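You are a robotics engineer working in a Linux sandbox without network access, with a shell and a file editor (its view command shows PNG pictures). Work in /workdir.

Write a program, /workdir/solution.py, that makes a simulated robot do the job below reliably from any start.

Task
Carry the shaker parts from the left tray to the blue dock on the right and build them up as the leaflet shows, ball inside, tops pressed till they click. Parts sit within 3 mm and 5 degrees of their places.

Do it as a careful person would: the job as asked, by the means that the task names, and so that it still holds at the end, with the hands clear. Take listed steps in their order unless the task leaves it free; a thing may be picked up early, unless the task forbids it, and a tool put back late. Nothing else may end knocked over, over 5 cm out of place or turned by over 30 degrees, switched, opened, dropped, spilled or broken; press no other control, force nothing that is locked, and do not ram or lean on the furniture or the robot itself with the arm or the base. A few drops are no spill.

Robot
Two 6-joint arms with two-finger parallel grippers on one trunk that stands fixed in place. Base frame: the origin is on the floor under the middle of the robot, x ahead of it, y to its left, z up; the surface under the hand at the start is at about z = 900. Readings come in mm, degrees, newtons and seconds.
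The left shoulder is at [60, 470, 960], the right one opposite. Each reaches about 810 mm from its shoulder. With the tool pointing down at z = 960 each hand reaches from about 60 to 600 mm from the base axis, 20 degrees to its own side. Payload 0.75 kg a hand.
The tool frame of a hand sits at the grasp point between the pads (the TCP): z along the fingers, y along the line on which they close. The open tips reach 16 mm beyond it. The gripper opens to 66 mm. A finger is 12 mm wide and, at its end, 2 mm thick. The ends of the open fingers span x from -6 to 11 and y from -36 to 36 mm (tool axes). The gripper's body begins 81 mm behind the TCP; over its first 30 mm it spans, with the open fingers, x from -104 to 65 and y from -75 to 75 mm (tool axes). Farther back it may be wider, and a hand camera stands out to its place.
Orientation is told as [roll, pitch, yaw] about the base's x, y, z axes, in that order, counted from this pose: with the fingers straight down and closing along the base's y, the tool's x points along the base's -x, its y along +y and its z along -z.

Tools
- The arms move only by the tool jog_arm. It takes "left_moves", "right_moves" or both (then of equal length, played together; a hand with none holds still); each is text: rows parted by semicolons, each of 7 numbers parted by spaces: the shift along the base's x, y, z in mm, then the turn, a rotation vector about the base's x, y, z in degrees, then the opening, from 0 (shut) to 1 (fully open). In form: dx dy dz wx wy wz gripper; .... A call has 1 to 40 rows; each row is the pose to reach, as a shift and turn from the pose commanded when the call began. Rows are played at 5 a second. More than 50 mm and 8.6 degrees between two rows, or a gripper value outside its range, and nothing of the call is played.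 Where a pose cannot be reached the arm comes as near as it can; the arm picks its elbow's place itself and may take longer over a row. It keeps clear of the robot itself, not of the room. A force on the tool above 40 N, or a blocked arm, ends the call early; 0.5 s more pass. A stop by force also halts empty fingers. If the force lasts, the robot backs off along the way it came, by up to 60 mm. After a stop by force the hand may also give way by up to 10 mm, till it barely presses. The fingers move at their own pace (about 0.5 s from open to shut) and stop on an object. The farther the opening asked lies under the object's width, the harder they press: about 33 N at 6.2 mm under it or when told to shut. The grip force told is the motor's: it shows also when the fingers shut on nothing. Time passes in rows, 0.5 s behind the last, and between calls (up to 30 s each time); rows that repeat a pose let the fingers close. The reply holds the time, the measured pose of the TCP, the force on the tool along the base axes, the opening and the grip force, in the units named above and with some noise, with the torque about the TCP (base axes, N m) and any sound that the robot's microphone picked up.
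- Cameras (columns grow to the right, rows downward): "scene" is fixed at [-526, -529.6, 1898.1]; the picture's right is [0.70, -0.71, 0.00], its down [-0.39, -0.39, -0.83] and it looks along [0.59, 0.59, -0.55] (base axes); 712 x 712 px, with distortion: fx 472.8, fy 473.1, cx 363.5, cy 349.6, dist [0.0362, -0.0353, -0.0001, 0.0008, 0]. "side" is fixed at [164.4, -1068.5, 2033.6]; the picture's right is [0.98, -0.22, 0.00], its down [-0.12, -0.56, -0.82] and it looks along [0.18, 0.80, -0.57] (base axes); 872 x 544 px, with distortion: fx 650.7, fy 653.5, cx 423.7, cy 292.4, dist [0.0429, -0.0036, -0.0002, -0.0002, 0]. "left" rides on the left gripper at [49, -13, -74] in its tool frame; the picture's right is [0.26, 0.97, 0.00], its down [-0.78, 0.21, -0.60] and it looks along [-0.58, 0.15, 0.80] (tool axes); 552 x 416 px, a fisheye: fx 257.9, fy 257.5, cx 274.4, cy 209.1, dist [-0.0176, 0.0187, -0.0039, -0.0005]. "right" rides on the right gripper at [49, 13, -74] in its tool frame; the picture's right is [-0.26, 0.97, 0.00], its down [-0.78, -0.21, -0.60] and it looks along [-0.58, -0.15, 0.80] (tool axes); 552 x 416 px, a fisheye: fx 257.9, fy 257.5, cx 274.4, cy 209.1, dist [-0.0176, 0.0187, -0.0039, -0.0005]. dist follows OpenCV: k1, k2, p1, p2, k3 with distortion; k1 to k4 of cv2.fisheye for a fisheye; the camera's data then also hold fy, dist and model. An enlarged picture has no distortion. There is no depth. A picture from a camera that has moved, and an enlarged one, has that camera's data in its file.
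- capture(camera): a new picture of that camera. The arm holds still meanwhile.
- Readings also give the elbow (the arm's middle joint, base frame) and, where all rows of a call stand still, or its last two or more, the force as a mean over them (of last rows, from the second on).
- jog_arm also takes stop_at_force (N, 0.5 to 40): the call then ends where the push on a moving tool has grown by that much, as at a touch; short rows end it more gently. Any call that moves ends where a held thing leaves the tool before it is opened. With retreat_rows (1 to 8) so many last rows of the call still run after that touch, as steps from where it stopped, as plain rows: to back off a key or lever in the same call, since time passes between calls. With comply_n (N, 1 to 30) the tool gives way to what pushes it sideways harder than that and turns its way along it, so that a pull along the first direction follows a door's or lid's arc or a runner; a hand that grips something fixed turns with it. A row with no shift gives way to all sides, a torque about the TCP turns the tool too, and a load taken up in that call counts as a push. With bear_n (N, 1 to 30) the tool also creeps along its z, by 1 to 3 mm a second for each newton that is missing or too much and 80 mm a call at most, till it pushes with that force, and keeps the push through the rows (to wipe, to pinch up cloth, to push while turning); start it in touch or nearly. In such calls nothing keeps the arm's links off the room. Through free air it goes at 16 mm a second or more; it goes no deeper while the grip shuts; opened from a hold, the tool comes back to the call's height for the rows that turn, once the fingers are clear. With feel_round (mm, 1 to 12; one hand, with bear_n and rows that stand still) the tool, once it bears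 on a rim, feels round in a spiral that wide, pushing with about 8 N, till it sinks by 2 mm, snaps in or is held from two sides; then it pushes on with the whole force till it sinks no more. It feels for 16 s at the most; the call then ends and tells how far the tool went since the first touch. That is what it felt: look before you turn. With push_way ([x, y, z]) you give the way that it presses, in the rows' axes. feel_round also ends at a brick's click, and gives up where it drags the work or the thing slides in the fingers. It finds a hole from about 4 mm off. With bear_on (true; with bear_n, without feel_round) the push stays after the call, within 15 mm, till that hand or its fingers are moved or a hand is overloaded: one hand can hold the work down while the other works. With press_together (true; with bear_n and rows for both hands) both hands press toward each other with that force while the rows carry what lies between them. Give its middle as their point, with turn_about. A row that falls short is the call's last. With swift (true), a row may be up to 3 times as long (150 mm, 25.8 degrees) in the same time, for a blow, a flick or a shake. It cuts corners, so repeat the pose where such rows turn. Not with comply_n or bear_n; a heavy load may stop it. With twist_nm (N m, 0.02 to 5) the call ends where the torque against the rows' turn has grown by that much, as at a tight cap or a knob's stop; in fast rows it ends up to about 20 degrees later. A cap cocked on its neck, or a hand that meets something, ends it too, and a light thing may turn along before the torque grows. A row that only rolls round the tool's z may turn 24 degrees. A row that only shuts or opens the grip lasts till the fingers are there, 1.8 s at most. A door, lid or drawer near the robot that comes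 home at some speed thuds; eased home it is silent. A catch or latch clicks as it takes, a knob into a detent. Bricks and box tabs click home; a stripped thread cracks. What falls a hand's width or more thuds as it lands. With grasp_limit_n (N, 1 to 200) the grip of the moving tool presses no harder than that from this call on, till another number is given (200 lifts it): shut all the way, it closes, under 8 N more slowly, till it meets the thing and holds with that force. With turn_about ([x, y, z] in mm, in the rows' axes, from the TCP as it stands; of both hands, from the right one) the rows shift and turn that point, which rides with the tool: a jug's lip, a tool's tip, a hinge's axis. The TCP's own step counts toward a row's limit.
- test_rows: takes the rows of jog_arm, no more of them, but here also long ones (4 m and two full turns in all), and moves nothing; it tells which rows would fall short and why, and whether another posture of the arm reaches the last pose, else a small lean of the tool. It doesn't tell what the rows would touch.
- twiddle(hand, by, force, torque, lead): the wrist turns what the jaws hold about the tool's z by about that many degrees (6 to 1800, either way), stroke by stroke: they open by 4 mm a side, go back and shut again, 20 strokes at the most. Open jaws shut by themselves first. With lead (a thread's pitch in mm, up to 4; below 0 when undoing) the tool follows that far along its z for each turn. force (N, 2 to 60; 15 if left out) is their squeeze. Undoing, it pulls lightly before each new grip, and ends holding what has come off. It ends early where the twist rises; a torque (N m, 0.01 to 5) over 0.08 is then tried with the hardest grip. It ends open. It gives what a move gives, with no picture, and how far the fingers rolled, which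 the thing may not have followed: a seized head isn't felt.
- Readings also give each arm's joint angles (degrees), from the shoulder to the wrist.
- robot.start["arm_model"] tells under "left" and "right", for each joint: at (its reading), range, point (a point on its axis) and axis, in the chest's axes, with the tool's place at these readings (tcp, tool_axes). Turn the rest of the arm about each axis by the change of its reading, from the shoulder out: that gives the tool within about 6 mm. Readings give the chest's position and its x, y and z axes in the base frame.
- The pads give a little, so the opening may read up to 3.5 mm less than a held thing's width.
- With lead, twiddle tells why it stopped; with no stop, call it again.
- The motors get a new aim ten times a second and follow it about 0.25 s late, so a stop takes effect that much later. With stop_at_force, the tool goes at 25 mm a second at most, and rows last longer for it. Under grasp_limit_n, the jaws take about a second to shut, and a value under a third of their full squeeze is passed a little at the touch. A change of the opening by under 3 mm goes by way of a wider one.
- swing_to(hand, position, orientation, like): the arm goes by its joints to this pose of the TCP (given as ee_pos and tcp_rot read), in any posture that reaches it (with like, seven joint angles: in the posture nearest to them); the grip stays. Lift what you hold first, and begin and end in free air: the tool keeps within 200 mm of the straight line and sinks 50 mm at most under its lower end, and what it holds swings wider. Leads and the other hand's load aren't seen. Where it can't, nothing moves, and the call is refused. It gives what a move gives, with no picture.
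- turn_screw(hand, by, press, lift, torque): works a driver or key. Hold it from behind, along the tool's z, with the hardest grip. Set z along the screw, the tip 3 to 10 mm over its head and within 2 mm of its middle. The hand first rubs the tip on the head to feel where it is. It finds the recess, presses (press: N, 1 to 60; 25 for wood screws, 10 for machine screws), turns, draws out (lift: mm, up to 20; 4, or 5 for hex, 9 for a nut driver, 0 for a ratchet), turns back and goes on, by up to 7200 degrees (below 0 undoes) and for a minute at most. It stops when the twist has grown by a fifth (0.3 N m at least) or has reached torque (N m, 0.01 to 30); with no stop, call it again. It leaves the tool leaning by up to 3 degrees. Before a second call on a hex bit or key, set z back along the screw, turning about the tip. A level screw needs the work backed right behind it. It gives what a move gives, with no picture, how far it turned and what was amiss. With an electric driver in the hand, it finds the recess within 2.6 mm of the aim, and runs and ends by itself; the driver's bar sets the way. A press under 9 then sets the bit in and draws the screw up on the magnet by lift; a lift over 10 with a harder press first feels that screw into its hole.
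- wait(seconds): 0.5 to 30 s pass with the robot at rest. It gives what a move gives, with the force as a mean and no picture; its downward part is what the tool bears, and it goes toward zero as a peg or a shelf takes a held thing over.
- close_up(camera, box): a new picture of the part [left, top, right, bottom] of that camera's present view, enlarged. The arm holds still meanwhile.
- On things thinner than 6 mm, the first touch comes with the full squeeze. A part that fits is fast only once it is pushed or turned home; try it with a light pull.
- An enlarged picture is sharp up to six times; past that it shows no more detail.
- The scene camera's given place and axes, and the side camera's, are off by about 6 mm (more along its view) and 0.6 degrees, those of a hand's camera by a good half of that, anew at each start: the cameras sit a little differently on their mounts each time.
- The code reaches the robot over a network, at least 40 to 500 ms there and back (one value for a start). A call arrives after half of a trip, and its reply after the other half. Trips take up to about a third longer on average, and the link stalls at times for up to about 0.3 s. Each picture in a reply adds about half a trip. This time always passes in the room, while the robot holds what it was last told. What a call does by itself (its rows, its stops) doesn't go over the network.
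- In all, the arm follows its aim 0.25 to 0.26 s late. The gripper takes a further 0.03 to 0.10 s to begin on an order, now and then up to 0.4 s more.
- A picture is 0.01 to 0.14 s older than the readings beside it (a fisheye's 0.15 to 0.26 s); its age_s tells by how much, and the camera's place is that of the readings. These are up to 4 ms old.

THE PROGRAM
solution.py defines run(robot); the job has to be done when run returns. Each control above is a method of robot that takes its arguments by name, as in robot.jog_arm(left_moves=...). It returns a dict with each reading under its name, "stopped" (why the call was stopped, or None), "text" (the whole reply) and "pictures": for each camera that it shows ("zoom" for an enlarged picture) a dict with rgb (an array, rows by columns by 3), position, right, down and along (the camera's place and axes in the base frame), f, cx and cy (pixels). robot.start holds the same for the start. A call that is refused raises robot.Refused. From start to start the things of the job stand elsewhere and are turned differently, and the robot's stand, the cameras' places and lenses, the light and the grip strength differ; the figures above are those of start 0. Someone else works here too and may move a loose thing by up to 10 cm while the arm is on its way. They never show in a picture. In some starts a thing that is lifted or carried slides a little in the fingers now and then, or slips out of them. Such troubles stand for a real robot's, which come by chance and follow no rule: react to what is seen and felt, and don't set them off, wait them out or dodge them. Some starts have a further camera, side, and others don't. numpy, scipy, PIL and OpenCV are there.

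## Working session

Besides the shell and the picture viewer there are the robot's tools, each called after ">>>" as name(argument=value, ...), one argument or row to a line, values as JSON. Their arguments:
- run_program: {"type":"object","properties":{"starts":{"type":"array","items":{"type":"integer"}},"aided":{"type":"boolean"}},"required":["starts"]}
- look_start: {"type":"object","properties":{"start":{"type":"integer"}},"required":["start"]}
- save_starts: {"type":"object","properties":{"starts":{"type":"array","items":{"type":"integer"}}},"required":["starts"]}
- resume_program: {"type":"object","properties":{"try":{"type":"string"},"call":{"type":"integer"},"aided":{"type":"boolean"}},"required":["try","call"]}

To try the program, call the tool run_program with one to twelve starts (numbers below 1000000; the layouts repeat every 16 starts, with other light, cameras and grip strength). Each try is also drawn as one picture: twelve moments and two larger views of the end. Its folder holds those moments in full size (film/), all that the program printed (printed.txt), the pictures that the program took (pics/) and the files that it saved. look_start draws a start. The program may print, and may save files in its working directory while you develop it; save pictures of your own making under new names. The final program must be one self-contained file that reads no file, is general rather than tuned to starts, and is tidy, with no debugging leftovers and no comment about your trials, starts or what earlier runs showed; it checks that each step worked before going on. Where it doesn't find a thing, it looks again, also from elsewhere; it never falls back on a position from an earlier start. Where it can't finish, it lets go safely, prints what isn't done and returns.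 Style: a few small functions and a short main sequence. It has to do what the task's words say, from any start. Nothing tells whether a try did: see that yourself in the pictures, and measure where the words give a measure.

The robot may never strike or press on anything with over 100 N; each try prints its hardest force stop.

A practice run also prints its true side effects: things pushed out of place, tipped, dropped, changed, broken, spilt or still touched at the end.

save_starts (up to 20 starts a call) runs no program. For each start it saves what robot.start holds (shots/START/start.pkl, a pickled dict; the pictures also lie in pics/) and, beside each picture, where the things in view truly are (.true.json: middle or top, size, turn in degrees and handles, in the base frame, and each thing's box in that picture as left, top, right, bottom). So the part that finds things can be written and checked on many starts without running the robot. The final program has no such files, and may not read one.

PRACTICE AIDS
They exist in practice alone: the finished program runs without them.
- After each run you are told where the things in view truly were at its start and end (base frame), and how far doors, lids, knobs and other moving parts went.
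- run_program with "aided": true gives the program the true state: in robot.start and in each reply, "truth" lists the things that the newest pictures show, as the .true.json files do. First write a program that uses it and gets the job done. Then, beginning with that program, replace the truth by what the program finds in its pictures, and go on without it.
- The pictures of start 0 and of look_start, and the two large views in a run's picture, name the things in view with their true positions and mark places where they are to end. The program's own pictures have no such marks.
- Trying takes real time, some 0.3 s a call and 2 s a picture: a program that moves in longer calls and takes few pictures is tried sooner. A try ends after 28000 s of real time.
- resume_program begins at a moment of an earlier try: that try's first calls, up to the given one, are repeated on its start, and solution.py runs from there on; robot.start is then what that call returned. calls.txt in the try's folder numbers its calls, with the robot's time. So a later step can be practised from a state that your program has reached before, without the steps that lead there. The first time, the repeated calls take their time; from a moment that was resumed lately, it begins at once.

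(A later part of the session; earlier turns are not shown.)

```bash
cd /workdir && cat src/a_geometry.py src/b_shapes.py src/c_vision.py
```

```text
"""Build the cocktail shaker in its dock.

Both arms first calibrate themselves on the tray and the dock with their hand cameras. Each part is
then found by its outline, set down between the arms by the left hand, and built in by the right.
Lengths are in mm, angles in degrees, poses are 4 x 4 matrices in the base frame.
"""
from contextlib import suppress
from dataclasses import dataclass
from functools import cached_property

import cv2
import numpy as np
from numpy.linalg import inv, norm
from scipy.optimize import least_squares
from scipy.spatial.transform import Rotation

COUNTER = 900.0
FULL_OPEN = 66.0
UP = np.array([0.0, 0.0, 1.0])


class Trouble(Exception):
    """A step did not work."""


class Lost(Trouble):
    """Trying again would not help."""


# ---------------------------------------------------------------- poses

def frame(shift=(0, 0, 0), turn=(0, 0, 0)):
    """The pose (or poses) with this shift and this rotation vector."""
    shift, turn = np.broadcast_arrays(np.asarray(shift, float), np.radians(turn))
    pose = np.tile(np.eye(4), shift.shape[:-1] + (1, 1))
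    pose[..., :3, :3] = Rotation.from_rotvec(turn.copy()).as_matrix()
    pose[..., :3, 3] = shift
    return pose


def gap(pose, origin):
    """Shift and rotation vector, along the base axes, that lead from origin to pose."""
    turn = Rotation.from_matrix(pose[..., :3, :3] @ np.swapaxes(origin[..., :3, :3], -1, -2))
    return np.concatenate([place(pose) - place(origin), turn.as_rotvec(degrees=True)], -1)


def moved(pose, step):
    """The pose after a shift and a turn about its own origin, both along the base axes."""
    step = np.asarray(step, float)
    return frame(place(pose) + step[..., :3], step[..., 3:]) @ frame(-place(pose)) @ pose


def between(start, end, count):
    return moved(start, np.outer(np.linspace(0, 1, count), gap(end, start)))


def place(pose):
    return pose[..., :3, 3]


def raised(pose, height):
    return frame(np.multiply.outer(height, UP)) @ pose


def spun(angle):
    return frame(turn=np.multiply.outer(angle, UP))


def apply(pose, points):
    return points @ np.swapaxes(pose[..., :3, :3], -1, -2) + pose[..., None, :3, 3]


def unit(vectors):
    return vectors / (norm(vectors, axis=-1, keepdims=True) + 1e-12)


def bearing(vector):
    return np.degrees(np.arctan2(vector[..., 1], vector[..., 0]))


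def lean(pose):
    """Angle between the pose's z axis and the vertical."""
    return np.degrees(np.arccos(np.clip(pose[..., 2, 2], -1, 1)))


def attitude(heading, tilt):
    """A tool that points down, leaning toward the heading by tilt, its jaws closing level."""
    return spun(heading) @ frame(turn=np.multiply.outer(180 - np.asarray(tilt), [0, 1, 0]))


def grid(*axes):
    return np.stack(np.meshgrid(*axes, indexing="ij"), -1).reshape(-1, len(axes)).astype(float)


# ---------------------------------------------------------------- shapes

SPINS = spun(range(0, 360, 10))


def circle(radius, height, count):
    """Points and tangents of a level circle."""
    angle = np.arange(count) * 2 * np.pi / count
    out = np.c_[np.cos(angle), np.sin(angle), 0 * angle]
    return radius * out + height * UP, np.cross(UP, out)


def segment(start, end, count):
    """Points and tangents of a straight edge, short of its corners."""
    points = start + np.outer(np.linspace(0.08, 0.92, count), end - start)
    return points, np.tile(unit(end - start), (count, 1))


def joined(curves):
    return [np.concatenate(column) for column in zip(*curves)]


class Lathe:
    """A round body: its profile as (radius, height) from the foot up, and its sharp rings."""

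    def __init__(self, name, profile, rings=(), least_match=0.6):
        self.name, self.least_match = name, least_match
        self.radii, self.heights = np.array(profile, float).T
        self.radius, self.height = self.radii.max(), self.heights[-1]
        self.rings = [circle(r, z, 48) for r, z in rings]
        self.middle, self.size = frame(UP * self.height / 2), np.hypot(self.radius, self.height / 2)
        self.points = joined(circle(r, z, 12) for r, z in profile)[0]
        self.lying = min(range(60, 130), key=lambda angle: self.centre(self.stance(angle))[2])
        self.tipping = np.degrees(np.arctan2(self.radii[0], self.height / 2))

    def centre(self, pose):
        return place(pose @ self.middle)

    def stance(self, angle):
        """The pose in which the body leans by that angle on the ground, its middle over the origin."""
        pose = frame(turn=(0, angle, 0)) @ inv(self.middle)
        return raised(pose, -apply(pose, self.points)[:, 2].min())

    def rests(self):
        """The ways in which it can come to rest after a fall."""
        lying = spun(range(0, 360, 8)) @ self.stance(self.lying)
        return np.array([self.stance(0), self.stance(180), *lying])

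    def leavings(self):
        """The ways in which a hand can leave it: standing, about to right itself, or lying."""
        angles = [self.lying, -self.lying, *np.linspace(-0.5, 0.5, 5) * self.tipping]
        return np.concatenate([SPINS @ self.stance(angle) for angle in angles])

    def radius_at(self, z):
        return np.interp(z, self.heights, self.radii)

    def distance(self, points):
        z = points[..., 2]
        beside = norm(points[..., :2], axis=-1) - self.radius_at(z)
        return np.maximum(beside, abs(z - self.height / 2) - self.height / 2)

    def hides(self, points, eye, margin=-0.3):
        """Which of the points the body hides from the eye."""
        ways = unit(eye - points)
        nearest = ((place(self.middle) - points) * ways).sum(1, keepdims=True)
        steps = np.maximum(nearest + np.linspace(-self.size, self.size, 40), 5)
        return (self.distance(points[:, None] + steps[..., None] * ways[:, None]) < margin).any(1)

    def flanks(self, eye):
        """The lines along which the eye's rays graze the body."""
        z = np.linspace(0.02, 0.98, 25) * self.height
        r, slope = self.radius_at(z), (self.radius_at(z + 0.1) - self.radius_at(z - 0.1)) / 0.2
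        cosine = (r + slope * (eye[2] - z)) / (norm(eye[:2]) + 1e-6)
        z, r, slope, cosine = (column[abs(cosine) < 1] for column in (z, r, slope, cosine))
        for side in (-1, 1):
            angle = np.arctan2(eye[1], eye[0]) + side * np.arccos(cosine)
            out = np.c_[np.cos(angle), np.sin(angle), 0 * angle]
            yield r[:, None] * out + z[:, None] * UP, unit(slope[:, None] * out + UP)

    def outline(self, eye):
        """Points and tangents of the edges that show from the eye, all in the body's frame."""
        points, tangents = joined([*self.rings, *self.flanks(eye)])
        shown = ~self.hides(points, eye)
        return points[shown], tangents[shown]


class Ball(Lathe):
    def __init__(self, radius):
        angle = np.linspace(0, np.pi, 13)
        super().__init__("ball", radius * np.c_[np.sin(angle), 1 - np.cos(angle)])

    def rests(self):
        return SPINS[:1]

    def leavings(self):
        return SPINS

    def outline(self, eye):
        centre = UP * self.radius
        depth = self.radius ** 2 / norm(eye - centre)
        points, tangents = circle(np.sqrt(self.radius ** 2 - depth ** 2), depth, 72)
        facing = aimed(centre, eye)
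        return apply(facing, points), tangents @ facing[:3, :3].T


class Slab:
    """A dark rectangular plate with rounded edges, and the seats that stand on it."""

    def __init__(self, name, size, rounding, seats=()):
        self.name, self.rounding = name, rounding
        self.half, self.height = np.array(size[:2]) / 2, size[2]
        self.radius = norm(self.half)
        self.seats = {seat: frame((0, y, self.height)) for seat, y in seats}
        self.rings = [(apply(pose, points), tangents)
                      for seat, pose in self.seats.items() for points, tangents in seat.rings]

    def beyond(self, points):
        """How far outside the plate's border the points lie."""
        return (abs(points[..., :2]) - self.half).max(-1)

    def far_sides(self, eye):
        for out in np.array([[1, 0, 0], [0, 1, 0], [-1, 0, 0], [0, -1, 0]]):
            reach, along = abs(out[:2]) @ self.half, np.cross(UP, out) * [*self.half, 0]
            if eye @ out < reach:
                core = (reach - self.rounding) * out + (self.height - self.rounding) * UP
                edge = core + self.rounding * unit(np.cross(along, eye - core))
                yield segment(edge - along, edge + along, 40)

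    def outline(self, eye):
        return joined([*self.far_sides(eye), *self.rings])


class Fingertips:
    """The edges of the open fingers, as the hand's own camera sees them."""

    EDGES = np.array([[(-1.1, 0.25, 16), (-15.25, 4.05, -24)], [(-1.1, 0.25, 16), (8.4, 0.25, 16)],
                      [(8.4, 2.35, 16), (14.6, 14.75, -14)]]) + [0, FULL_OPEN / 2, 0]

    def outline(self, _):
        return joined(segment(*edge * [1, side, 1], 16) for edge in self.EDGES for side in (-1, 1))


def aimed(eye, target):
    """A pose at the eye whose z axis points at the target."""
    way = unit(target - eye)
    return frame(eye) @ attitude(bearing(way), np.degrees(np.arccos(-way[2])))


TIN = Lathe("tin", [(22.5, 0), (28.6, 105.6)], [(21.7, 0.6), (28.1, 105.6)], least_match=0.56)
MOUTH = Lathe("tin's mouth", [(22.5, 0), (28.6, 105.6)], [(27.7, 105.6), (28.5, 105.6)], least_match=0.5)
BALL = Ball(16)
STRAINER = Lathe("strainer", [(31.5, 0), (31.5, 14), (14.3, 37.3), (14, 49.5), (13.2, 51.5)],
                 [(31.5, 0), (31.5, 14), (14.4, 37.3), (13.2, 51.5)], least_match=0.5)
CAP = Lathe("cap", [(17, 0), (17, 20.7), (15.4, 23.1)], [(14.3, 0), (16.9, 0), (15.4, 23.1)])
JIGGER = Lathe("jigger", [(20, 0), (20, 4), (9.5, 38), (9.5, 42.5), (16, 62.7), (16, 71.3)],
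               [(19.9, 0), (16, 71.3), (13.5, 71.3)])
CUP = Lathe("cup", [(24, 0), (33, 88)], [(24, 0), (33, 88)], least_match=0.44)
SHAKER_SEAT = Lathe("shaker seat", [(32, 0), (32, 24)], [(27, 24), (32, 24)])
JIGGER_SEAT = Lathe("jigger seat", [(26, 0), (26, 9)], [(22.25, 9), (26, 9)])
DOCK = Slab("dock", (100, 170, 16), 2.0, [(SHAKER_SEAT, 32), (JIGGER_SEAT, -45)])
TRAY = Slab("tray", (190, 270, 12), 1.0)
TRAY_FLOOR = 4.0
FINGERTIPS = Fingertips()
# The leaflet's steps: each part, what it goes onto, and how far above the foot of that.
STEPS = {TIN: (SHAKER_SEAT, 0), BALL: (TIN, 4), STRAINER: (TIN, 97.5), CAP: (STRAINER, 37.5),
         JIGGER: (JIGGER_SEAT, 0)}


# ---------------------------------------------------------------- seeing

FAINT = 0.06    # slope of an edge that barely shows


def pixels(picture, rays):
    """Where rays, given in the camera's axes, fall in a picture."""
    off_axis = norm(rays[..., :2], axis=-1, keepdims=True) + 1e-9
    angle = np.arctan2(off_axis, rays[..., 2:])
    if picture.get("model") == "fisheye":
        spread = angle * np.polyval([*picture["dist"][::-1], 1], angle ** 2)
    else:
        spread = np.tan(np.minimum(angle, 1.5))
    focal = [picture["f"], picture.get("fy", picture["f"])]
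    return rays[..., :2] / off_axis * spread * focal + [picture["cx"], picture["cy"]]


def camera_pose(picture):
    axes = np.array([picture["right"], picture["down"], picture["along"]]).T
    return frame(picture["position"], Rotation.from_matrix(axes).as_rotvec(degrees=True))


def sample(image, at, border=cv2.BORDER_REPLICATE):
    return cv2.remap(image, np.float32(at), None, cv2.INTER_LINEAR, borderMode=border)


class View:
    """A hand camera's picture, redrawn as by a pinhole camera that looks straight at a target."""

    SIZE = 440

    def __init__(self, picture, camera, target, radius, fingers):
        self.camera, self.pose = camera, aimed(place(camera), target)
        self.scale = 2 * radius / self.SIZE
        self.focal = norm(target - place(camera)) / self.scale
        self.eye, self.to_view = place(camera), inv(self.pose)
        steps = (np.arange(self.SIZE) - self.SIZE / 2) / self.focal
        rays = np.dstack([*np.meshgrid(steps, steps), np.ones((self.SIZE, self.SIZE))])
        source = pixels(picture, rays @ (inv(camera) @ self.pose)[:3, :3].T)
        self.rgb = sample(np.float32(picture["rgb"]), source)
        self.tone = np.sqrt(cv2.GaussianBlur(self.rgb, (0, 0), 0.8) + 4)
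        clear = sample(np.ones(picture["rgb"].shape[:2], np.uint8), source, cv2.BORDER_CONSTANT)
        for corners in fingers:
            cv2.fillConvexPoly(clear, cv2.convexHull(np.int32(self.project(corners))), 0)
        self.clear = cv2.erode(clear, np.ones((7, 7)), borderValue=0)

    def project(self, points, pose=np.eye(4)):
        seen = apply(self.to_view @ pose, points)
        return seen[..., :2] * (self.focal / np.maximum(seen[..., 2:], 5)) + self.SIZE / 2

    def cells(self, at):
        """Rows and columns of the pixels nearest to these picture positions."""
        index = np.clip(at + 0.5, 0, self.SIZE - 1).astype(int)
        return index[..., 1], index[..., 0]

    def trace(self, pose, points, tangents):
        """Picture positions and normals of a curve."""
        at = self.project(points, pose)
        along = self.project(points + 0.1 * tangents, pose) - at
        return at, unit(along[..., ::-1] * [-1, 1])

    def outline(self, shape, pose, others=()):
        """The shape's visible edge points, with their positions and normals in the picture."""
        points, tangents = shape.outline(place(inv(pose) @ self.pose))
        at, normals = self.trace(pose, points, tangents)
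        points = apply(pose, points)
        shown = self.clear[self.cells(at)] > 0
        for other, where in others:
            shown &= ~other.hides(apply(inv(where), points), place(inv(where) @ self.pose), 1)
        return points[shown], at[shown], normals[shown]

    @cached_property
    def grain(self):
        """Per pixel a complex number: twice the angle of its edge's normal, and its clearness."""
        across, down = (cv2.Sobel(self.tone, -1, *order) / 8 for order in [(1, 0), (0, 1)])
        doubled = (across + 1j * down) ** 2
        return doubled.sum(2) / (abs(doubled).sum(2) + FAINT ** 2) * self.clear

    def alignment(self, at, normals):
        """From 1, where an edge with this normal passes, to -1, where one crosses it."""
        cosine = (self.grain[self.cells(at)] * (normals[..., 0] - 1j * normals[..., 1]) ** 2).real
        return cosine * cosine ** 2

    def likeness(self, shape, poses):
        """How well the outline runs along edges, in poses that all turn one side to the eye."""
        points, tangents = shape.outline(place(inv(poses[0]) @ self.pose))
        likeness = np.ones(len(poses))
        for step in (11, 2):
            hopeful = likeness > 0.2
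            curves = self.trace(poses[hopeful], points[::step], tangents[::step])
            likeness[hopeful] = self.alignment(*curves).mean(1)
        return likeness

    def search(self, shape, spots, stances):
        """The poses on these spots in which the shape seems to show, the likeliest first."""
        spots = spots[self.clear[self.cells(self.project(spots + UP * shape.radius))] > 0]
        poses = frame(spots) @ spun(bearing(spots - self.eye))
        bands = norm((spots - self.eye)[:, :2], axis=1) // 10
        likeness = np.zeros((len(spots), len(stances)))
        for band in np.unique(bands):
            for k, stance in enumerate(stances):
                likeness[bands == band, k] = self.likeness(shape, poses[bands == band] @ stance)
        while likeness.max(initial=0) > 0.35:
            best, k = np.unravel_index(likeness.argmax(), likeness.shape)
            yield poses[best] @ stances[k]
            close = norm(spots - spots[best], axis=1) < 1.5 * shape.radius
            likeness[np.ix_(close, abs(lean(stances) - lean(stances[k])) < 1)] = 0

    def edges_near(self, at, normals, reach, darker=False):
        """Offset (pixels) and clearness (0 to 1) of the best edge along each normal."""
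        step = max(0.5, reach / 25)
        offsets = np.arange(-int(reach / step) - 2, int(reach / step) + 3) * step
        line = at[:, None] + normals[:, None] * offsets[:, None]
        along = normals[:, None, ::-1] * [1, -1]
        profile = sum(sample(self.tone, line + k * along) for k in (-3, -1.5, 0, 1.5, 3)) / 5
        change = (profile[:, 2:] - profile[:, :-2]) / (2 * step)
        slope = np.maximum(change[..., 0], 0) if darker else norm(change, axis=2)
        before, here, after = slope[:, :-2], slope[:, 1:-1], slope[:, 2:]
        aligned = np.clip(2 * self.alignment(line[:, 2:-2], normals[:, None]), 0, 1)
        peaks = here * (here > before) * (here >= after) * aligned
        nearness = np.exp(-(offsets[2:-2] / reach) ** 2)
        best = np.arange(len(at)), (np.sqrt(peaks) * nearness).argmax(1)
        bend = np.minimum(before[best] - 2 * here[best] + after[best], -1e-9)
        fine = np.clip((before[best] - after[best]) / (2 * bend), -1, 1)
        clearness = aligned[best] * np.minimum(peaks[best] / (2 * FAINT), 1)
        return offsets[2:-2][best[1]] + step * fine, clearness


@dataclass
class Sighting:
    view: View
    pose: np.ndarray
    match: float            # share of the visible outline that lies on edges
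    certainty: np.ndarray   # inverse covariance of the shift and turn


def clearest(sightings, least=0.0):
    good = [sighting for sighting in sightings if sighting.match >= least]
    return max(good, key=lambda sighting: sighting.match, default=None)


def edge_equations(view, shape, pose, reach, others, darker):
    """How a small step of the pose moves each outline point, and how far off its edge lies (mm)."""
    points, at, normals = view.outline(shape, pose, others)
    if not len(points):
        return np.zeros((0, 6)), np.zeros(0), np.zeros(0)
    offsets, weights = view.edges_near(at, normals, max(reach / view.scale, 2), darker)
    nudged = apply(moved(pose, 0.01 * np.eye(6)) @ inv(pose), points)
    slopes = ((view.project(nudged) - at) * normals).sum(2).T / 0.01
    return slopes * view.scale, offsets * view.scale, weights


def fit(view, shape, guess, doubt, reaches, others=(), darker=False, start=np.zeros(6)):
    """Pull the shape's outline onto the edges; doubt tells how far off the guess may be."""
    pose, prior = moved(guess, start), np.diag(np.array(doubt, float) ** -2)
    grain = max(0.15, 0.6 * view.scale)
    for reach in reaches:
        slopes, offsets, clearness = edge_equations(view, shape, pose, reach, others, darker)
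        step, pull = np.zeros(6), prior @ gap(guess, pose)
        for width in np.geomspace(max(reach, grain), max(reach / 4, grain), 5):
            weights = clearness / (1 + ((offsets - slopes @ step) / width) ** 2) ** 2
            weighted = slopes.T * weights / (3 * width) ** 2
            certainty = weighted @ slopes + prior
            step = np.linalg.solve(certainty, weighted @ offsets + pull)
        pose = moved(pose, step)
    hits = clearness * (abs(offsets - slopes @ step) < 2 * grain)
    return Sighting(view, pose, hits.sum() / max(len(hits), 40), certainty)


def best_fit(view, shape, guess, doubt, others):
    """Fit from many starts, since shiny things show false edges beside the true ones."""
    starts = np.random.default_rng(0).uniform(-1, 1, (20, 6)) * np.linspace(0, 2, 20)[:, None] ** 0.5
    return clearest(fit(view, shape, guess, doubt, (doubt[0] + 1, 2.5, 1.5, 1, 0.6), others, start=start)
                    for start in starts * doubt)


def orient_cap(sighting):
    """The cap has one outline either way round; its open end shows as a bright rim round a hollow."""
    view, pose = sighting.view, sighting.pose
    facing = unit(place(inv(pose @ CAP.middle) @ view.pose))[2]
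    rings = np.array([circle(radius, CAP.height * (facing > 0), 48)[0] for radius in (15.7, 11.5)])
    rim, hollow = view.tone[view.cells(view.project(rings, pose))].sum(-1)
    if abs(facing) < 0.25:
        sighting.match = 0
    elif (np.median(rim / hollow) > 1.05) == (facing > 0):
        sighting.pose = pose @ CAP.stance(180)


def darkness(rgb):
    return np.clip(2 - 4 * rgb[..., 0] / np.percentile(rgb[..., 0], 85), 0, 1)


def blueness(rgb):
    return np.clip(8 * (rgb[..., 2] - rgb[..., 0]) / (rgb[..., 2] + 20), 0, 1)


def spot_slab(view, slab):
    """Rough pose of the plate: where the counter has a patch of its size and tint."""
    tint = blueness if slab is DOCK else darkness
    cell, span = 5.0, int(slab.radius / 5) + 5
    xs, ys = np.arange(0, 900, cell), view.eye[1] + np.arange(-600, 600, cell)
    at = view.project(grid(xs, ys, [COUNTER + slab.height])).reshape(len(xs), len(ys), 2)
    plan = np.float32((tint(view.rgb) - 0.5) * view.clear)[view.cells(at)]
    steps = np.arange(-span, span + 1) * cell
    found = []
    for yaw in range(-90, 90, 5):
        local = apply(spun(-yaw), grid(steps, steps, [0]))
        beyond = slab.beyond(local).reshape(len(steps), -1)
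        inside, border = beyond < -3, (beyond > 3) & (beyond < 22)
        score = cv2.filter2D(plan, -1, inside / inside.sum() - border / border.sum(),
                             borderType=cv2.BORDER_CONSTANT)
        i, j = np.unravel_index(score.argmax(), score.shape)
        found.append((score[i, j], xs[i], ys[j], yaw))
    score, x, y, yaw = max(found)
    return frame((x, y, COUNTER), yaw * UP) if score > 0.45 else None


def fit_slab(view, slab, guess, reach, tilt):
    """Fit the plate's border first, then all of it, whichever way round matches better."""
    border = Slab(slab.name, (*2 * slab.half, slab.height), slab.rounding)
    doubt = [2 * reach, 2 * reach, 4 * tilt, tilt, tilt, reach / 3]
    rough = fit(view, border, guess, doubt, np.geomspace(reach, 2, 6), darker=True).pose
    ways = [rough, rough @ spun(180)] if slab.rings else [rough]
    return clearest(fit(view, slab, way, doubt, (3, 2, 1.5, 1, 1)) for way in ways)


def sight_slab(view, slab, expected, tilt):
    """Look for the plate both where it is expected and anywhere in the view."""
    guesses = [(expected, 6), (spot_slab(view, slab), 20)]
    return clearest((fit_slab(view, slab, guess, reach, tilt)
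                     for guess, reach in guesses if guess is not None), 0.65)
```

```bash
cd /workdir && cat src/d_arm.py src/e_calibration.py
```

```text
# ---------------------------------------------------------------- arms

JOINTS = [0, 1, 3, 4, 5, 6]
DROOP = np.array([0, 0.9, 0.5, 0, 0.05, 0])                # mean lag of the joints behind their aim
STICKING = np.array([0.1, 0.7, 0.33, 0.12, 0.15, 0.1])     # what friction adds to it, either way
FIRM = 33.0    # the hardest push, in newtons
# Joint angles short of the limits, of a stretched elbow or wrist and of a shoulder leaning back.
WORKING = np.array([[-120, -42, 27, -100, 20, -165], [120, 65, 170, 100, 122, 165]])
# Sections of a finger: its extent in the tool's x, in y beyond half the opening, and its z.
FINGER = [((-1.5, 8.5), (0, 2.5), [16]), ((-19, 19), (5, 23), [-34]),
          ((-29, 28), (7, 27), [-48]), ((-29, 28), (7, 27), [-66])]
HAND = np.concatenate([grid((-22, 28), np.linspace(-75, 75, 7), [-80]),    # rail
                       grid((45, 66), (-23, 0, 23), (-72, -95)),           # camera
                       grid((-104, -70), (-25, 25), (-88, -135)),          # bracket
                       grid((-35, 35), (-35, 35), (-140, -185, -230))])    # wrist


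def finger_pieces(opening):
    """Corners of the convex pieces that make up the fingers."""
    sections = [grid(*section) + [0, opening / 2, 0] for section in FINGER]
    return np.array([np.concatenate(pair) * [1, side, 1]
                     for pair in zip(sections, sections[1:]) for side in (-1, 1)])


def hand_points(opening):
    pieces = finger_pieces(opening)
    blades = np.linspace(pieces[:2, :4], pieces[:2, 4:], 5)
    return np.concatenate([blades.reshape(-1, 3), *pieces[4:], HAND])


class Chain:
    """The arm's nominal kinematics."""

    def __init__(self, model, chest):
        self.zero, self.axes = np.array(model["at"])[JOINTS], unit(np.array(model["axis"])[JOINTS])
        self.points = np.array(model["point"])[JOINTS] + chest
        turn = Rotation.from_matrix(np.array(model["tool_axes"]).T).as_rotvec(degrees=True)
        self.tool = frame(np.add(model["tcp"], chest), turn)
        self.twists = np.zeros((6, 4, 4))
        self.twists[:, :3, :3] = np.cross(np.eye(3), self.axes[:, None])
        self.twists[:, :3, 3] = np.cross(self.points, self.axes)

    def links(self, joints):
        angles = np.radians(joints - self.zero)[..., None, None]
        turns = (np.eye(4) + np.sin(angles) * self.twists
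                 + (1 - np.cos(angles)) * (self.twists @ self.twists))
        for k in range(1, 6):
            turns[..., k, :, :] = turns[..., k - 1, :, :] @ turns[..., k, :, :]
        return turns

    def forward(self, joints):
        return self.links(joints)[..., 5, :, :] @ self.tool

    def jacobian(self, joints):
        links = self.links(joints)
        axes = (links[..., :3, :3] @ self.axes[..., None])[..., 0]
        points = apply(links, self.points[:, None])[..., 0, :]
        levers = place(links[..., 5:, :, :] @ self.tool) - points
        return np.swapaxes(np.concatenate([np.radians(np.cross(axes, levers)), axes], -1), -1, -2)

    def inverse(self, pose, joints, low=-180, high=180):
        """The joint angles, sought from the given ones, that come nearest to the pose (or poses)."""
        for _ in range(14):
            slopes, miss = self.jacobian(joints), gap(pose, self.forward(joints))[..., None]
            free = np.where((slopes * miss).sum(-2) > 0, joints < high, joints > low)
            slopes = slopes * free[..., None, :]
            across = np.swapaxes(slopes, -1, -2)
            step = np.linalg.solve(across @ slopes + 1e-3 * np.eye(6), across @ miss)[..., 0]
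            step /= np.maximum(abs(step).max(-1, keepdims=True) / 25, 1)
            joints = np.clip(joints + step, low, high)
            if abs(step).max() < 1e-3:
                break
        return joints

    def facing(self, pose):
        """A posture with the elbow up that is turned toward the pose."""
        way = bearing(place(pose) - self.points[0])
        swing = (way - bearing(self.points[4] - self.points[0])) * self.axes[0, 2]
        roll = (bearing(pose[..., :3, 1]) - way + 90) % 360 - 180
        roll = roll * -np.sign(self.axes[5] @ self.tool[:3, 2])
        return np.stack(np.broadcast_arrays(self.zero[0] + swing, 5, 85, 0, 70, roll), -1)


class Arm:
    """One arm with its camera. Its poses are true ones: the readings, set right by calibration."""

    def __init__(self, robot, side):
        self.robot, self.side, self.sign = robot, side, 1 if side == "left" else -1
        self.chain = Chain(robot.start["arm_model"][side], np.array(robot.start["chest position"]))
        self.shoulder, self.clicked = self.chain.points[1], False
        self.read(robot.wait(seconds=0.5))
        self.lens = robot.capture(camera=side)["pictures"][side]
        self.told_mount = inv(self.chain.forward(self.joints)) @ camera_pose(self.lens)
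        self.set_errors(np.zeros(18))
        self.aim, self.droop = self.joints - DROOP / 2, DROOP
        self.opening = FULL_OPEN
        self.load = self.hold = None    # the part in the hand, and its pose in the tool's frame

    def set_errors(self, errors):
        """Six joint offsets, then a shift and turn each for the camera's mount and the shoulder."""
        self.errors, self.offsets = errors, errors[:6]
        self.mount = moved(self.told_mount, errors[6:12])
        self.base = moved(frame(self.shoulder), errors[12:]) @ frame(-self.shoulder)

    def read(self, reply):
        turn = Rotation.from_euler("xyz", reply[f"{self.side}_tcp_rot"], degrees=True)
        told = frame(reply[f"{self.side}_ee_pos"], turn.as_rotvec(degrees=True)) @ attitude(0, 0)
        self.joints = self.chain.inverse(told, np.array(reply[f"{self.side}_joint angles"])[JOINTS])
        self.width, self.push = reply[f"{self.side}_width"], reply[f"{self.side}_ft_force"][2]
        return self.listen(reply)

    def listen(self, reply):
        self.clicked |= any(sound in str(reply.get("heard")) for sound in ("snap", "click"))
        return reply

    def pose_at(self, joints):
        return self.base @ self.chain.forward(joints + self.offsets)

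    @property
    def pose(self):
        return self.pose_at(self.joints)

    def joints_for(self, pose, near=None):
        pose, limits = inv(self.base) @ pose, WORKING + [[-2], [2]] + self.offsets
        start = self.chain.facing(pose) if near is None else near + self.offsets
        return self.chain.inverse(pose, start, *limits) - self.offsets

    def ease(self, pose):
        """Degrees that the joints have to spare at the pose; below zero it is out of reach."""
        joints = self.joints_for(pose)
        spare = np.minimum(joints - WORKING[0], WORKING[1] - joints).min(-1)
        return np.where(norm(gap(pose, self.pose_at(joints)), axis=-1) < 0.5, spare, -90)

    def play(self, aims, openings=None):
        """Command these joint angles, a row each."""
        steps = gap(self.chain.forward(np.array(aims)), self.chain.forward(self.aim))
        openings = np.broadcast_to(self.opening if openings is None else openings, len(steps))
        rows = np.c_[steps, np.clip(openings / FULL_OPEN, 0, 1)]
        text = "; ".join(" ".join(f"{value:.3f}" for value in row) for row in rows)
        stopped = self.read(self.robot.jog_arm(**{f"{self.side}_moves": text}))["stopped"]
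        self.aim, self.opening = aims[-1], openings[-1]
        if stopped or abs(self.aim - self.joints).max() > 20:
            self.aim = self.joints - DROOP
            raise Trouble(f"the {self.side} arm was stopped: {stopped or 'it fell short'}")

    def path(self, goal, pace):
        """Joint angles along the straight way, pace mm apart, or by the joints where that fails."""
        way = gap(goal, self.pose)
        count = int(max(norm(way[:3]) / pace, norm(way[3:]) / 6)) + 2
        poses = between(self.pose, goal, count)
        path = np.array([self.joints, *self.joints_for(poses[1:])])
        if abs(gap(poses, self.pose_at(path))).max() > 15 or abs(np.diff(path, axis=0)).max() > 30:
            return np.linspace(path[0], path[-1], int(abs(path[-1] - path[0]).sum() / 6) + count)
        return path

    def follow(self, path):
        """Go through these joint angles, aiming ahead of the joints' droop and friction."""
        steps = np.diff(path, axis=0)
        lag = np.clip(self.joints - self.aim, self.droop - STICKING, self.droop + STICKING)
        aims = [self.aim]
        for joints, step in zip(path, [steps[0], *steps]):
            lag = np.where(abs(step) > 0.03, self.droop - np.sign(step) * STICKING, lag)
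            stride = gap(self.pose_at(joints - lag), self.pose_at(aims[-1]))
            rows = int(max(norm(stride[:3]) / 42, norm(stride[3:]) / 7.5)) + 1
            aims.extend(np.linspace(aims[-1], joints - lag, rows + 1)[1:])
        aims.append(aims[-1])
        for first in range(1, len(aims), 40):
            self.play(aims[first:first + 40])
        lag = self.joints - self.aim
        if norm(gap(*self.pose_at(path[[0, -1]]))) < 40:
            self.droop = np.clip(self.droop, lag - STICKING, lag + STICKING)
        else:
            self.droop = (self.droop + DROOP) / 2

    def move(self, goal, pace=25.0):
        self.follow(self.path(goal, pace))

    def settle(self, goal, within=1.0):
        """Go to the pose and correct until the readings agree, or nearly so if the joints stick."""
        for leniency in np.linspace(1, 3, 14):
            if norm(gap(goal, self.pose) * [1, 1, 0.5, 0.7, 0.7, 0.3]) < leniency * within:
                return
            self.move(goal, 12)

    def nudge(self, goal, down):
        """A small step down or up, steered back over the goal by the joints that stick least."""
        slopes, steering = self.chain.jacobian(self.joints + self.offsets), [0, 4]
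        step = np.linalg.solve(slopes, [0, 0, -down, 0, 0, 0])
        aside = np.clip(gap(goal, self.pose)[:2], -2, 2)
        step[steering] += np.linalg.solve(slopes[:2, steering], aside / 2)
        self.play([self.aim + step])

    def land(self, goal, beyond=6):
        """Sink until the load rests on something, or the hand is so far beyond the goal."""
        heights = [gap(self.pose, goal)[2]]
        while heights[-1] > -beyond:
            self.nudge(goal, 1.5)
            heights.append(gap(self.pose, goal)[2])
            stalled = sum(height < heights[-1] + 1.2 for height in heights[:-1])
            signs_of_touch = sum([heights[-1] < 3, self.push > 9])
            if stalled >= (10, 3, 1)[signs_of_touch] or self.push > FIRM:
                return

    def press(self, goal):
        """Press ever harder until something clicks."""
        for _ in range(30):
            if self.clicked or self.push > FIRM:
                return
            self.nudge(goal, 2)

    def relax(self, goal):
        """Take the push off without lifting."""
        level = self.pose[2, 3]
        for _ in range(30):
            if self.push < 4.5 or self.pose[2, 3] > level + 1.5:
                return
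            self.nudge(goal, -1.5)

    def grip(self, opening, rows=1):
        """Move the fingers to this opening over so many rows."""
        openings = np.linspace(self.opening, opening, rows + 1)[1:]
        self.play([self.aim] * (rows + 1), [*openings, opening])

    def rest(self):
        for _ in range(6):
            before = self.pose
            self.read(self.robot.wait(seconds=0.5))
            if norm(gap(self.pose, before)) < 1:
                return

    def snap(self, target, radius, with_fingers=False):
        """An enlarged picture of what lies within radius of the target."""
        camera = self.pose @ self.mount
        ring = circle(radius, norm(target - place(camera)), 24)[0]
        at = pixels(self.lens, apply(inv(camera) @ aimed(place(camera), target), ring))
        size = self.lens["rgb"].shape[1::-1]
        box = np.clip([at.min(0) - 1, at.max(0) + 2], 0, size).astype(int)
        if np.ptp(box, axis=0).min() < 16 or np.ptp(at, axis=0).max() > 0.7 * size[1]:
            picture = self.listen(self.robot.capture(camera=self.side))["pictures"][self.side]
        else:
            reply = self.robot.close_up(camera=self.side, box=box.ravel().tolist())
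            picture = self.listen(reply)["pictures"]["zoom"]
        self.joints = self.chain.inverse(camera_pose(picture) @ inv(self.told_mount), self.joints)
        masked = [] if with_fingers else apply(self.pose, finger_pieces(self.width))
        return View(picture, self.pose @ self.mount, target, radius, masked)

    def viewpoint(self, target, swing, slant, distance, ahead=14):
        """The tool pose whose camera sees the target from that side, slant and distance."""
        turn = attitude(bearing(target - self.shoulder) + swing, np.subtract(slant, ahead))
        sight = unit(np.array([-np.tan(np.radians(ahead)), -self.mount[1, 3] / 150, 1]))
        return frame(target) @ turn @ frame(-place(self.mount) - np.multiply.outer(distance, sight))


# ---------------------------------------------------------------- calibration

ARM_DOUBT = np.repeat([1.5, 0.8, 0.8, 3, 2.5, 2, 3, 0.4, 6, 0.4], [1] * 6 + [3] * 4)
VIEW_DOUBT = np.repeat([0.2, 0.05], 3)


class Calibration:
    """Finds both arms' errors, and where the plates lie, from sightings of plates and fingertips."""

    def __init__(self, arms):
        self.shots = {arm: [] for arm in arms}
        self.plates = {}

    def count(self, arm, mark):
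        return sum(shot[0] is mark for shot in self.shots[arm])

    def note(self, arm, view, mark, sighting):
        weight = np.linalg.cholesky(inv(inv(sighting.certainty) + np.diag(VIEW_DOUBT ** 2))).T
        self.shots[arm].append((mark, arm.joints, view.camera, sighting.pose, weight))
        start = [arm.errors for arm in self.shots]
        start += [(*pose[:2, 3], bearing(pose[:3, 0])) for pose in self.plates.values()]
        self.assume(least_squares(self.misfit, np.concatenate(start), loss="soft_l1", f_scale=2).x)

    def assume(self, values):
        errors, spots = np.split(values, [len(self.shots) * len(ARM_DOUBT)])
        for arm, own in zip(self.shots, errors.reshape(-1, len(ARM_DOUBT))):
            arm.set_errors(own)
        for plate, (x, y, yaw) in zip(self.plates, spots.reshape(-1, 3)):
            self.plates[plate] = frame((x, y, COUNTER), yaw * UP)

    def misfit(self, values):
        self.assume(values)
        misses = [arm.errors / ARM_DOUBT for arm in self.shots]
        for arm in filter(self.shots.get, self.shots):
            marks, joints, cameras, seen, weights = map(np.array, zip(*self.shots[arm]))
            tools = arm.pose_at(joints)
            poses = np.array([self.plates.get(mark, tool) for mark, tool in zip(marks, tools)])
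            miss = gap(cameras @ inv(tools @ arm.mount) @ poses, seen)
            misses.append((weights @ miss[..., None]).ravel())
        return np.concatenate(misses)

    def add_plate(self, arm, view, plate):
        tilt = 2 if len(self.shots[arm]) > 3 else 6
        if sighting := sight_slab(view, plate, self.plates.get(plate), tilt):
            self.plates.setdefault(plate, sighting.pose)
            self.note(arm, view, plate, sighting)

    def add_fingertips(self, arm, view):
        rough = fit(view, FINGERTIPS, arm.pose, [4, 4, 4, 1, 1, 1], (8, 6, 4, 2)).pose
        sighting = fit(view, FINGERTIPS, rough, [9, 9, 9, 3, 3, 3], (2.5, 1.5, 1, 0.6))
        if sighting.match > 0.9:
            self.note(arm, view, FINGERTIPS, sighting)
```

```bash
cd /workdir && cat src/f_scene.py src/g_handling.py
```

```text
# ---------------------------------------------------------------- the counter and what is on it

# How far off a guessed pose may be.
STANDING = [4, 4, 1, 0.3, 0.3, 0.3]
SEATED = [2, 2, 1, 1, 1, 1]
HELD = [4, 4, 5, 5, 5, 5]
ASKEW = [6, 6, 5, 10, 10, 10]
NEARBY = frame(grid(range(-4, 5, 2), range(-4, 5, 2), [0]))
# Things that can look like a piece of another come last.
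SHAPES = [SHAKER_SEAT, JIGGER_SEAT, TIN, STRAINER, JIGGER, CUP, CAP, BALL]
SIDES = [(0, 30), (45, 25), (-45, 35)]    # swing and slant of the looks at one place


class Scene:
    """Where things were last seen."""

    def __init__(self, left, right):
        self.arms = self.left, self.right = left, right
        self.plates, self.poses, self.cups, self.built = {}, {}, [], []
        self.fallen = None    # the part that need not be upright any more

    def put_plate(self, plate, pose):
        if plate is DOCK:
            for part in self.built:
                self.poses[part] = pose @ inv(self.plates[DOCK]) @ self.poses[part]
        self.poses.update({seat: pose @ spot for seat, spot in plate.seats.items()})
        self.plates[plate] = pose

    def put(self, shape, pose):
        """Enter a thing in place of whatever was taken to stand there; a cup displaces no part."""
        def apart(other, where):
            return norm((other.centre(where) - shape.centre(pose))[:2]) > 28

        self.cups = [where for where in self.cups if apart(CUP, where)]
        if shape is not CUP:
            self.poses = {other: where for other, where in self.poses.items()
                          if apart(other, where) or other not in self.loose()} | {shape: pose}
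        elif all(apart(*thing) for thing in self.poses.items()):
            self.cups.append(pose)

    def upset(self, part):
        self.fallen = None if part is BALL else part

    def loose(self):
        return [shape for shape in SHAPES if shape not in [*DOCK.seats, *self.built]]

    def things(self):
        return [*self.poses.items(), *((CUP, pose) for pose in self.cups)]

    def goal(self, part):
        base, height = STEPS[part]
        return self.poses[base] @ frame(UP * height)

    def lane(self, ahead, y):
        """A point on the counter, so far ahead of the line through tray and dock."""
        dock, tray = place(self.plates[DOCK]), place(self.plates[TRAY])
        return np.array([np.interp(y, (dock[1], tray[1]), (dock[0], tray[0])) + ahead, y, COUNTER])

    def beyond(self, plate, points):
        return plate.beyond(apply(inv(self.plates[plate]), points))

    def on_ground(self, points):
        level = (COUNTER + TRAY_FLOOR * (self.beyond(TRAY, points) < 0)
                 + DOCK.height * (self.beyond(DOCK, points) < 0))
        return np.c_[points[:, :2], level]

    def spot(self, part):
        """The point of the ground under the part's middle."""
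        return self.on_ground(part.centre(self.poses[part])[None])[0]

    def room(self, points, but_at=None):
        """Least distance of each set of points from all that stands on the counter."""
        z = points[..., 2] - COUNTER
        distances = [shape.distance(apply(inv(pose), points)) for shape, pose in self.things()
                     if but_at is None or norm((shape.centre(pose) - but_at)[:2]) > 15]
        if self.plates:
            distances += [np.maximum(abs(self.beyond(TRAY, points) + 2) - 2, z - TRAY.height),
                          np.maximum(self.beyond(DOCK, points), z - DOCK.height)]
        return np.min([z + 10, *distances], axis=(0, -1))

    def explains(self, view, shape, guess, fallen):
        """Whether a known thing accounts for what looks like the shape in this pose."""
        axis, rank = apply(guess, np.outer(np.linspace(0, shape.height, 9), UP)), SHAPES.index
        return any(norm(shape.centre(pose - guess)) < 8 if other is shape
                   else other.hides(apply(inv(pose), axis), place(inv(pose) @ view.pose)).mean() > 0.4
                   and (other not in self.loose() or view.likeness(other, NEARBY @ pose).max() > 0.25)
                   for other, pose in self.things() if fallen or rank(other) <= rank(shape))


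def travel(scene, arm, goal):
    """Go to the pose, rising over whatever is in the way. A load is carried no higher than need be."""
    path, points = arm.path(goal, 25), hand_points(arm.width)
    route, lifts = arm.pose_at(path), np.zeros(len(path))
    if arm.load:
        points = np.concatenate([points, apply(arm.hold, arm.load.points)])
        heights = route[:, 2, 3] - route[[0, -1], 2, 3].min()
        route, lifts[[0, -1]] = raised(route, -heights), heights[[0, -1]]
    for lift in range(0, 300, 10):
        lifts = np.maximum(lifts, (lift + 10) * (scene.room(apply(raised(route, lift), points)) < 30))
    steps = np.arange(len(path))
    route = raised(route, (lifts - 25 * np.maximum(abs(steps - steps[:, None]) - 1, 0)).max(1))
    if route[0, 2, 3] > arm.pose[2, 3] + 5:
        arm.move(route[0])
    arm.follow(arm.joints_for(route, path))
    if route[-1, 2, 3] > goal[2, 3] + 5:
        arm.move(goal)


def park(scene, arm):
    home = frame((250, 430 * arm.sign, COUNTER + 300)) @ attitude(-10 * arm.sign, 5)
    if norm(gap(home, arm.pose)) > 40:
        if arm.pose[2, 3] < COUNTER + 170:
            arm.move(raised(arm.pose, COUNTER + 200 - arm.pose[2, 3]))
        travel(scene, arm, home)


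def make_way(scene, arm):
    park(scene, scene.left if arm is scene.right else scene.right)


def approach(scene, arm, target, swing, slant, distance):
    """Go to where the camera sees the target about so."""
    changes = grid([0, -15, 15, -30, 30], range(-20, 41, 5), range(-80, 201, 40))
    poses = arm.viewpoint(target, *(changes + [swing, slant, distance]).T)
    cost = (norm(changes / [20, 10, 60], axis=1) + 10 * np.maximum(-arm.ease(poses), 0)
            + 100 * np.maximum(COUNTER + 170 - poses[:, 2, 3], 0)
            + 100 * np.maximum(35 - scene.room(apply(poses, hand_points(FULL_OPEN))), 0))
    make_way(scene, arm)
    travel(scene, arm, poses[cost.argmin()])
    if arm.opening < FULL_OPEN:
        arm.grip(FULL_OPEN)
    arm.rest()


def look(scene, arm, target, radius, swing=0, slant=30, distance=360):
    approach(scene, arm, target, swing, slant, distance)
    return arm.snap(target, radius)


def sightings(scene, arm, shape, *guesses):
    """Fit the shape in an enlarged picture, from each of the guesses, given as (pose, doubt)."""
    centre = shape.centre(guesses[0][0])
    view = arm.snap(centre, shape.size + 12)
    others = [(other, pose) for other, pose in scene.things()
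              if other is not shape and other.distance(apply(inv(pose), centre))[0] > 0]
    if arm.load not in (None, shape):
        others.append((arm.load, arm.pose @ arm.hold))
    return [best_fit(view, shape, pose, doubt, others) for pose, doubt in guesses]


def sight(scene, arm, shape, *guesses):
    """The best sighting; the first guess stands unless another matches clearly better."""
    first, *others = sightings(scene, arm, shape, *guesses)
    return clearest(others, first.match + 0.06) or first


def measure(scene, arm, shape, *guesses):
    """The pose of a thing that has to be near the guess."""
    arm.rest()
    sighting = sight(scene, arm, shape, *guesses)
    if sighting.match < 0.85 * shape.least_match:
        raise Trouble(f"the {shape.name} does not show where it was expected")
    return sighting.pose


def notice(scene, arm, view, shape, spots, fallen=False):
    """Take a closer look at whatever resembles the shape in the view."""
    for guess in view.search(shape, spots, shape.rests() if fallen else SPINS[:1]):
        guesses = [(guess, STANDING)] + fallen * [(guess, ASKEW), (guess @ shape.stance(180), ASKEW)]
        glance = clearest(fit(view, shape, *each, (4, 2.5, 1.5)) for each in guesses)
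        if glance.match > shape.least_match - 0.1 and not scene.explains(view, shape, guess, fallen):
            sighting = sight(scene, arm, shape, *guesses)
            if shape is CAP and scene.fallen is CAP:
                orient_cap(sighting)
            if sighting.match > shape.least_match + 0.08 * fallen:
                scene.put(shape, sighting.pose)
        if shape in scene.poses and norm(shape.centre(scene.poses[shape] - guess)) < shape.size:
            return


def scan(scene, target, side=SIDES[0]):
    """Look at the counter round the target and take note of what is there."""
    arm = scene.left if target[1] > 0 else scene.right
    view = look(scene, arm, target + 20 * UP, 170, *side)
    steps = np.arange(-170, 171, 2.5)
    spots = scene.on_ground(target + grid(steps, steps, [0]))
    for shape in scene.loose():
        notice(scene, arm, view, shape, spots)
    if scene.fallen and scene.fallen not in scene.poses:
        notice(scene, arm, view, scene.fallen, spots, fallen=True)


def scan_for(scene, part, target, side):
    """Whether a fresh look at the target shows the part."""
    scene.poses.pop(part, None)
    scan(scene, target, side)
    return part in scene.poses


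def confirmed(scene, part, first_side):
    """Whether another look shows the part in the same pose."""
    pose, spot = scene.poses[part], scene.spot(part)
    for side in sorted(SIDES, key=lambda side: side == first_side):
        if scan_for(scene, part, spot, side):
            if norm(place(scene.poses[part] - pose)) < 8:
                return True
            pose, spot = scene.poses[part], scene.spot(part)
    return False


def find(scene, part):
    """Look for the part where it was last seen, then all over the counter, till two looks agree."""
    tray, dock = place(scene.plates[TRAY]), place(scene.plates[DOCK])
    centre = scene.spot(part) if part in scene.poses else tray
    nearby = [(centre, side) for side in SIDES if part in scene.poses]
    tiles = sorted((scene.lane(ahead, y) for ahead in (-50, 110)
                    for y in np.arange(tray[1] + 240, dock[1] - 200, -160)),
                   key=lambda tile: norm(tile - centre))
    for sweep in SIDES:
        for target, side in nearby + [(tile, sweep) for tile in tiles]:
            if scan_for(scene, part, target, side) and confirmed(scene, part, side):
                return
        scene.upset(part)
    raise Lost(f"the {part.name} is nowhere to be seen")


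def find_plate(scene, arm, plate):
    for y, swing in [(300, 0), (150, 20), (450, -20)]:
        view = look(scene, arm, np.array([400, y * arm.sign, COUNTER]), 450, swing, 25, 420)
        if (pose := spot_slab(view, plate)) is not None:
            return pose
    raise Trouble(f"the {arm.side} hand sees no {plate.name}")


def calibrate(scene):
    """Each arm looks at its own plate from all round, then at the other one's."""
    left, right = scene.left, scene.right
    calibration = Calibration([left, right])
    around = [(0, 5), (110, 5), (55, 35), (0, 25), (-110, 5), (-55, 35), (0, 40), (0, -5)]
    for arm, plate in [(right, DOCK), (left, TRAY), (left, DOCK), (right, TRAY)]:
        own = plate not in calibration.plates
        pose = find_plate(scene, arm, plate) if own else calibration.plates[plate]
        angles = around if own else [(0, 55), (-25 * arm.sign, 55), (15 * arm.sign, 45)]
        distance = 1.3 * plate.radius + 140 if own else 520
        for swing, slant in angles:
            view = look(scene, arm, place(pose), plate.radius + 45, swing, slant, distance)
            if not calibration.count(arm, FINGERTIPS):
                calibration.add_fingertips(arm, arm.snap(place(arm.pose), 55, with_fingers=True))
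            calibration.add_plate(arm, view, plate)
            pose = calibration.plates.get(plate, pose)
        if calibration.count(arm, plate) < 0.6 * len(angles):
            raise Trouble(f"the {arm.side} arm could not be calibrated")
    for plate, pose in calibration.plates.items():
        scene.put_plate(plate, pose)


# ---------------------------------------------------------------- handling

PAD = np.array([3.5, 0, 12])    # where the fingers touch what they hold, in the tool's frame
TIP = np.array([3.5, 0, 16])
GRIP = {TIN: 88, BALL: 16.5, STRAINER: 44.5, CAP: 14, JIGGER: 60}    # height of the pads on a part
LIFT = 36.0
EASY, AWKWARD, HOPELESS = 6, 40, 1e6    # degrees of awkwardness


def girth(part):
    """Width of what the fingers have to pass and hold."""
    return 2 * part.radius_at(np.linspace(GRIP[part], part.height)).max()


def gape(part):
    return min(girth(part) + 14, FULL_OPEN)


def hover(part, pose, tool):
    """How far the tool has to rise for its fingertips to be clear of the part."""
    return apply(pose, part.points)[:, 2].max() - apply(tool, TIP)[0, 2] + 18


def awkwardness(scene, arm, part, poses, holds):
    """What speaks against holding the part in each pose (rows) with each hold (columns)."""
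    tools, centre = poses[:, None] @ inv(holds), part.centre(poses[0])
    costs = np.full(tools.shape[:2], np.inf)
    usable = (lean(tools) > 110) & (abs(tools[..., 2, 1]) <= abs(tools[..., 2, 1]).min() + 0.09)
    if not usable.any():
        return costs
    tools = tools[usable]
    ends = np.array([tools, raised(tools, 40)])
    ease = np.minimum(*map(arm.ease, ends))
    room = np.minimum(scene.room(apply(ends, hand_points(gape(part))), centre),
                      scene.room(apply(ends, HAND), centre) - 10).min(0)
    swing = (bearing(tools[:, :3, 1]) - bearing(centre - arm.shoulder) + 90) % 360 - 180
    costs[usable] = (((180 - lean(tools)) / 20) ** 2 + (swing / 90) ** 2
                     + np.exp((8 - ease) / 4) + np.exp((14 - room) / 3))
    return costs


def drawback(scene, part, poses):
    """What speaks against leaving the part so: it will rock, or has to be turned once more."""
    away = (bearing(poses[:, :3, 2]) - bearing(place(poses) - scene.right.shoulder)) % 360 - 180
    rocking = 4 + (4 * lean(poses) / max(part.tipping, 1)) ** 2
    return np.select([lean(poses) < 1, lean(poses) < 45], [0, rocking], AWKWARD + (away / 30) ** 2)


def plan(scene, arm, part, targets):
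    """The least awkwardness of taking the part to one of the target poses, and the grasp for it."""
    holds = inv(raised(attitude(0, np.arange(-180, 180, 5)) @ frame(-PAD), GRIP[part]))
    poses = scene.poses[part] @ SPINS
    first = awkwardness(scene, arm, part, poses, holds)
    handy = first.min(0) <= first.min() + AWKWARD
    later = awkwardness(scene, arm, part, targets, holds[handy])
    costs = first[:, handy] + (later + drawback(scene, part, targets)[:, None]).min(0)
    pose, hold = np.unravel_index(costs.argmin(), costs.shape)
    return costs.min(), poses[pose] @ inv(holds[handy][hold])


def placing(scene, arm, targets):
    """The handiest of these poses for the load."""
    costs = awkwardness(scene, arm, arm.load, targets, arm.hold[None])[:, 0]
    return targets[np.argmin(costs + drawback(scene, arm.load, targets))]


def holding(arm):
    return arm.load is not None and arm.width > arm.opening + 2


def check_hold(scene, arm):
    """See how the load sits in the fingers now."""
    part, pose = arm.load, arm.pose @ arm.hold
    if not holding(arm):
        raise Trouble(f"the {part.name} is not in the {arm.side} hand")
    doubts = [HELD[:3] + STANDING[3:]] if part is BALL else [HELD, ASKEW]
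    pose = measure(scene, arm, part, *((pose, doubt) for doubt in doubts))
    arm.hold = inv(arm.pose) @ pose


def remeasure(scene, arm, part):
    pose = scene.poses[part]
    doubts = [STANDING, HELD] if lean(pose) > 3 else [STANDING]
    scene.poses[part] = measure(scene, arm, part, *((pose, doubt) for doubt in doubts))
    return scene.poses[part]


def pick(scene, arm, part, grasp):
    """Come down on the part, looking again on the way, then take and lift it."""
    scene.poses[part] = scene.poses[part] @ spun(bearing((inv(scene.poses[part]) @ grasp)[:3, 1]) - 90)
    hold, above = inv(grasp) @ scene.poses[part], hover(part, scene.poses[part], grasp)
    make_way(scene, arm)
    travel(scene, arm, raised(grasp, above + 20))
    for height, opening, within in [(above, FULL_OPEN, 2)] + 3 * [(0, gape(part), 1)]:
        grasp = remeasure(scene, arm, part) @ inv(hold)
        if norm(place(grasp - arm.pose)) < 3.5:
            break
        arm.grip(opening)
        arm.move(raised(grasp, height + 3), 8)
        arm.settle(raised(grasp, height), within)
    else:
        raise Trouble(f"the fingers did not get round the {part.name}")
    arm.load, arm.hold = part, inv(arm.pose) @ scene.poses.pop(part)
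    arm.grip(girth(part) - 11, 5)
    arm.move(raised(arm.pose, LIFT), 10)
    check_hold(scene, arm)


def release(scene, arm):
    part = arm.load
    arm.relax(arm.pose)
    scene.poses[part], arm.load = arm.pose @ arm.hold, None
    arm.grip(gape(part) if lean(scene.poses[part]) < 5 else FULL_OPEN, 6)
    arm.move(raised(arm.pose, hover(part, scene.poses[part], arm.pose) + 10), 8)
    arm.grip(FULL_OPEN)


def set_down(scene, arm, targets):
    part, target = arm.load, placing(scene, arm, targets)
    travel(scene, arm, raised(target @ inv(arm.hold), LIFT))
    with suppress(Trouble):
        check_hold(scene, arm)
    goal = target @ inv(arm.hold)
    arm.settle(raised(goal, 8), 3)
    arm.land(goal)
    if gap(arm.pose, goal)[2] > 12:
        raise Trouble(f"the {part.name} did not come down on the counter")
    if lean(target) > 1:
        scene.upset(part)
    release(scene, arm)


def free_spot(scene, part, arms):
    """The poses in which the part can be left at the best free place that these arms reach."""
    holds = inv(raised(attitude(0, np.array([0, 15, 30])) @ frame(-PAD), GRIP[part]))
    spots = np.array([scene.lane(ahead, y) for ahead, y in grid([-45, 0, 45], range(-170, 71, 40))])
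    margins = np.minimum(scene.beyond(TRAY, spots), scene.beyond(DOCK, spots))
    spots = frame(spots[margins > part.size + 10])
    wanted = 70 if part is scene.fallen else 40
    own = part.centre(scene.poses[part]) if part in scene.poses else None
    costs = [np.exp((wanted - scene.room(apply(raised(spot, wanted), part.points), own)) / 5)
             + sum(awkwardness(scene, arm, part, spot @ SPINS, holds).min() for arm in arms)
             for spot in spots]
    return spots[np.argmin(costs)] @ part.leavings()
```

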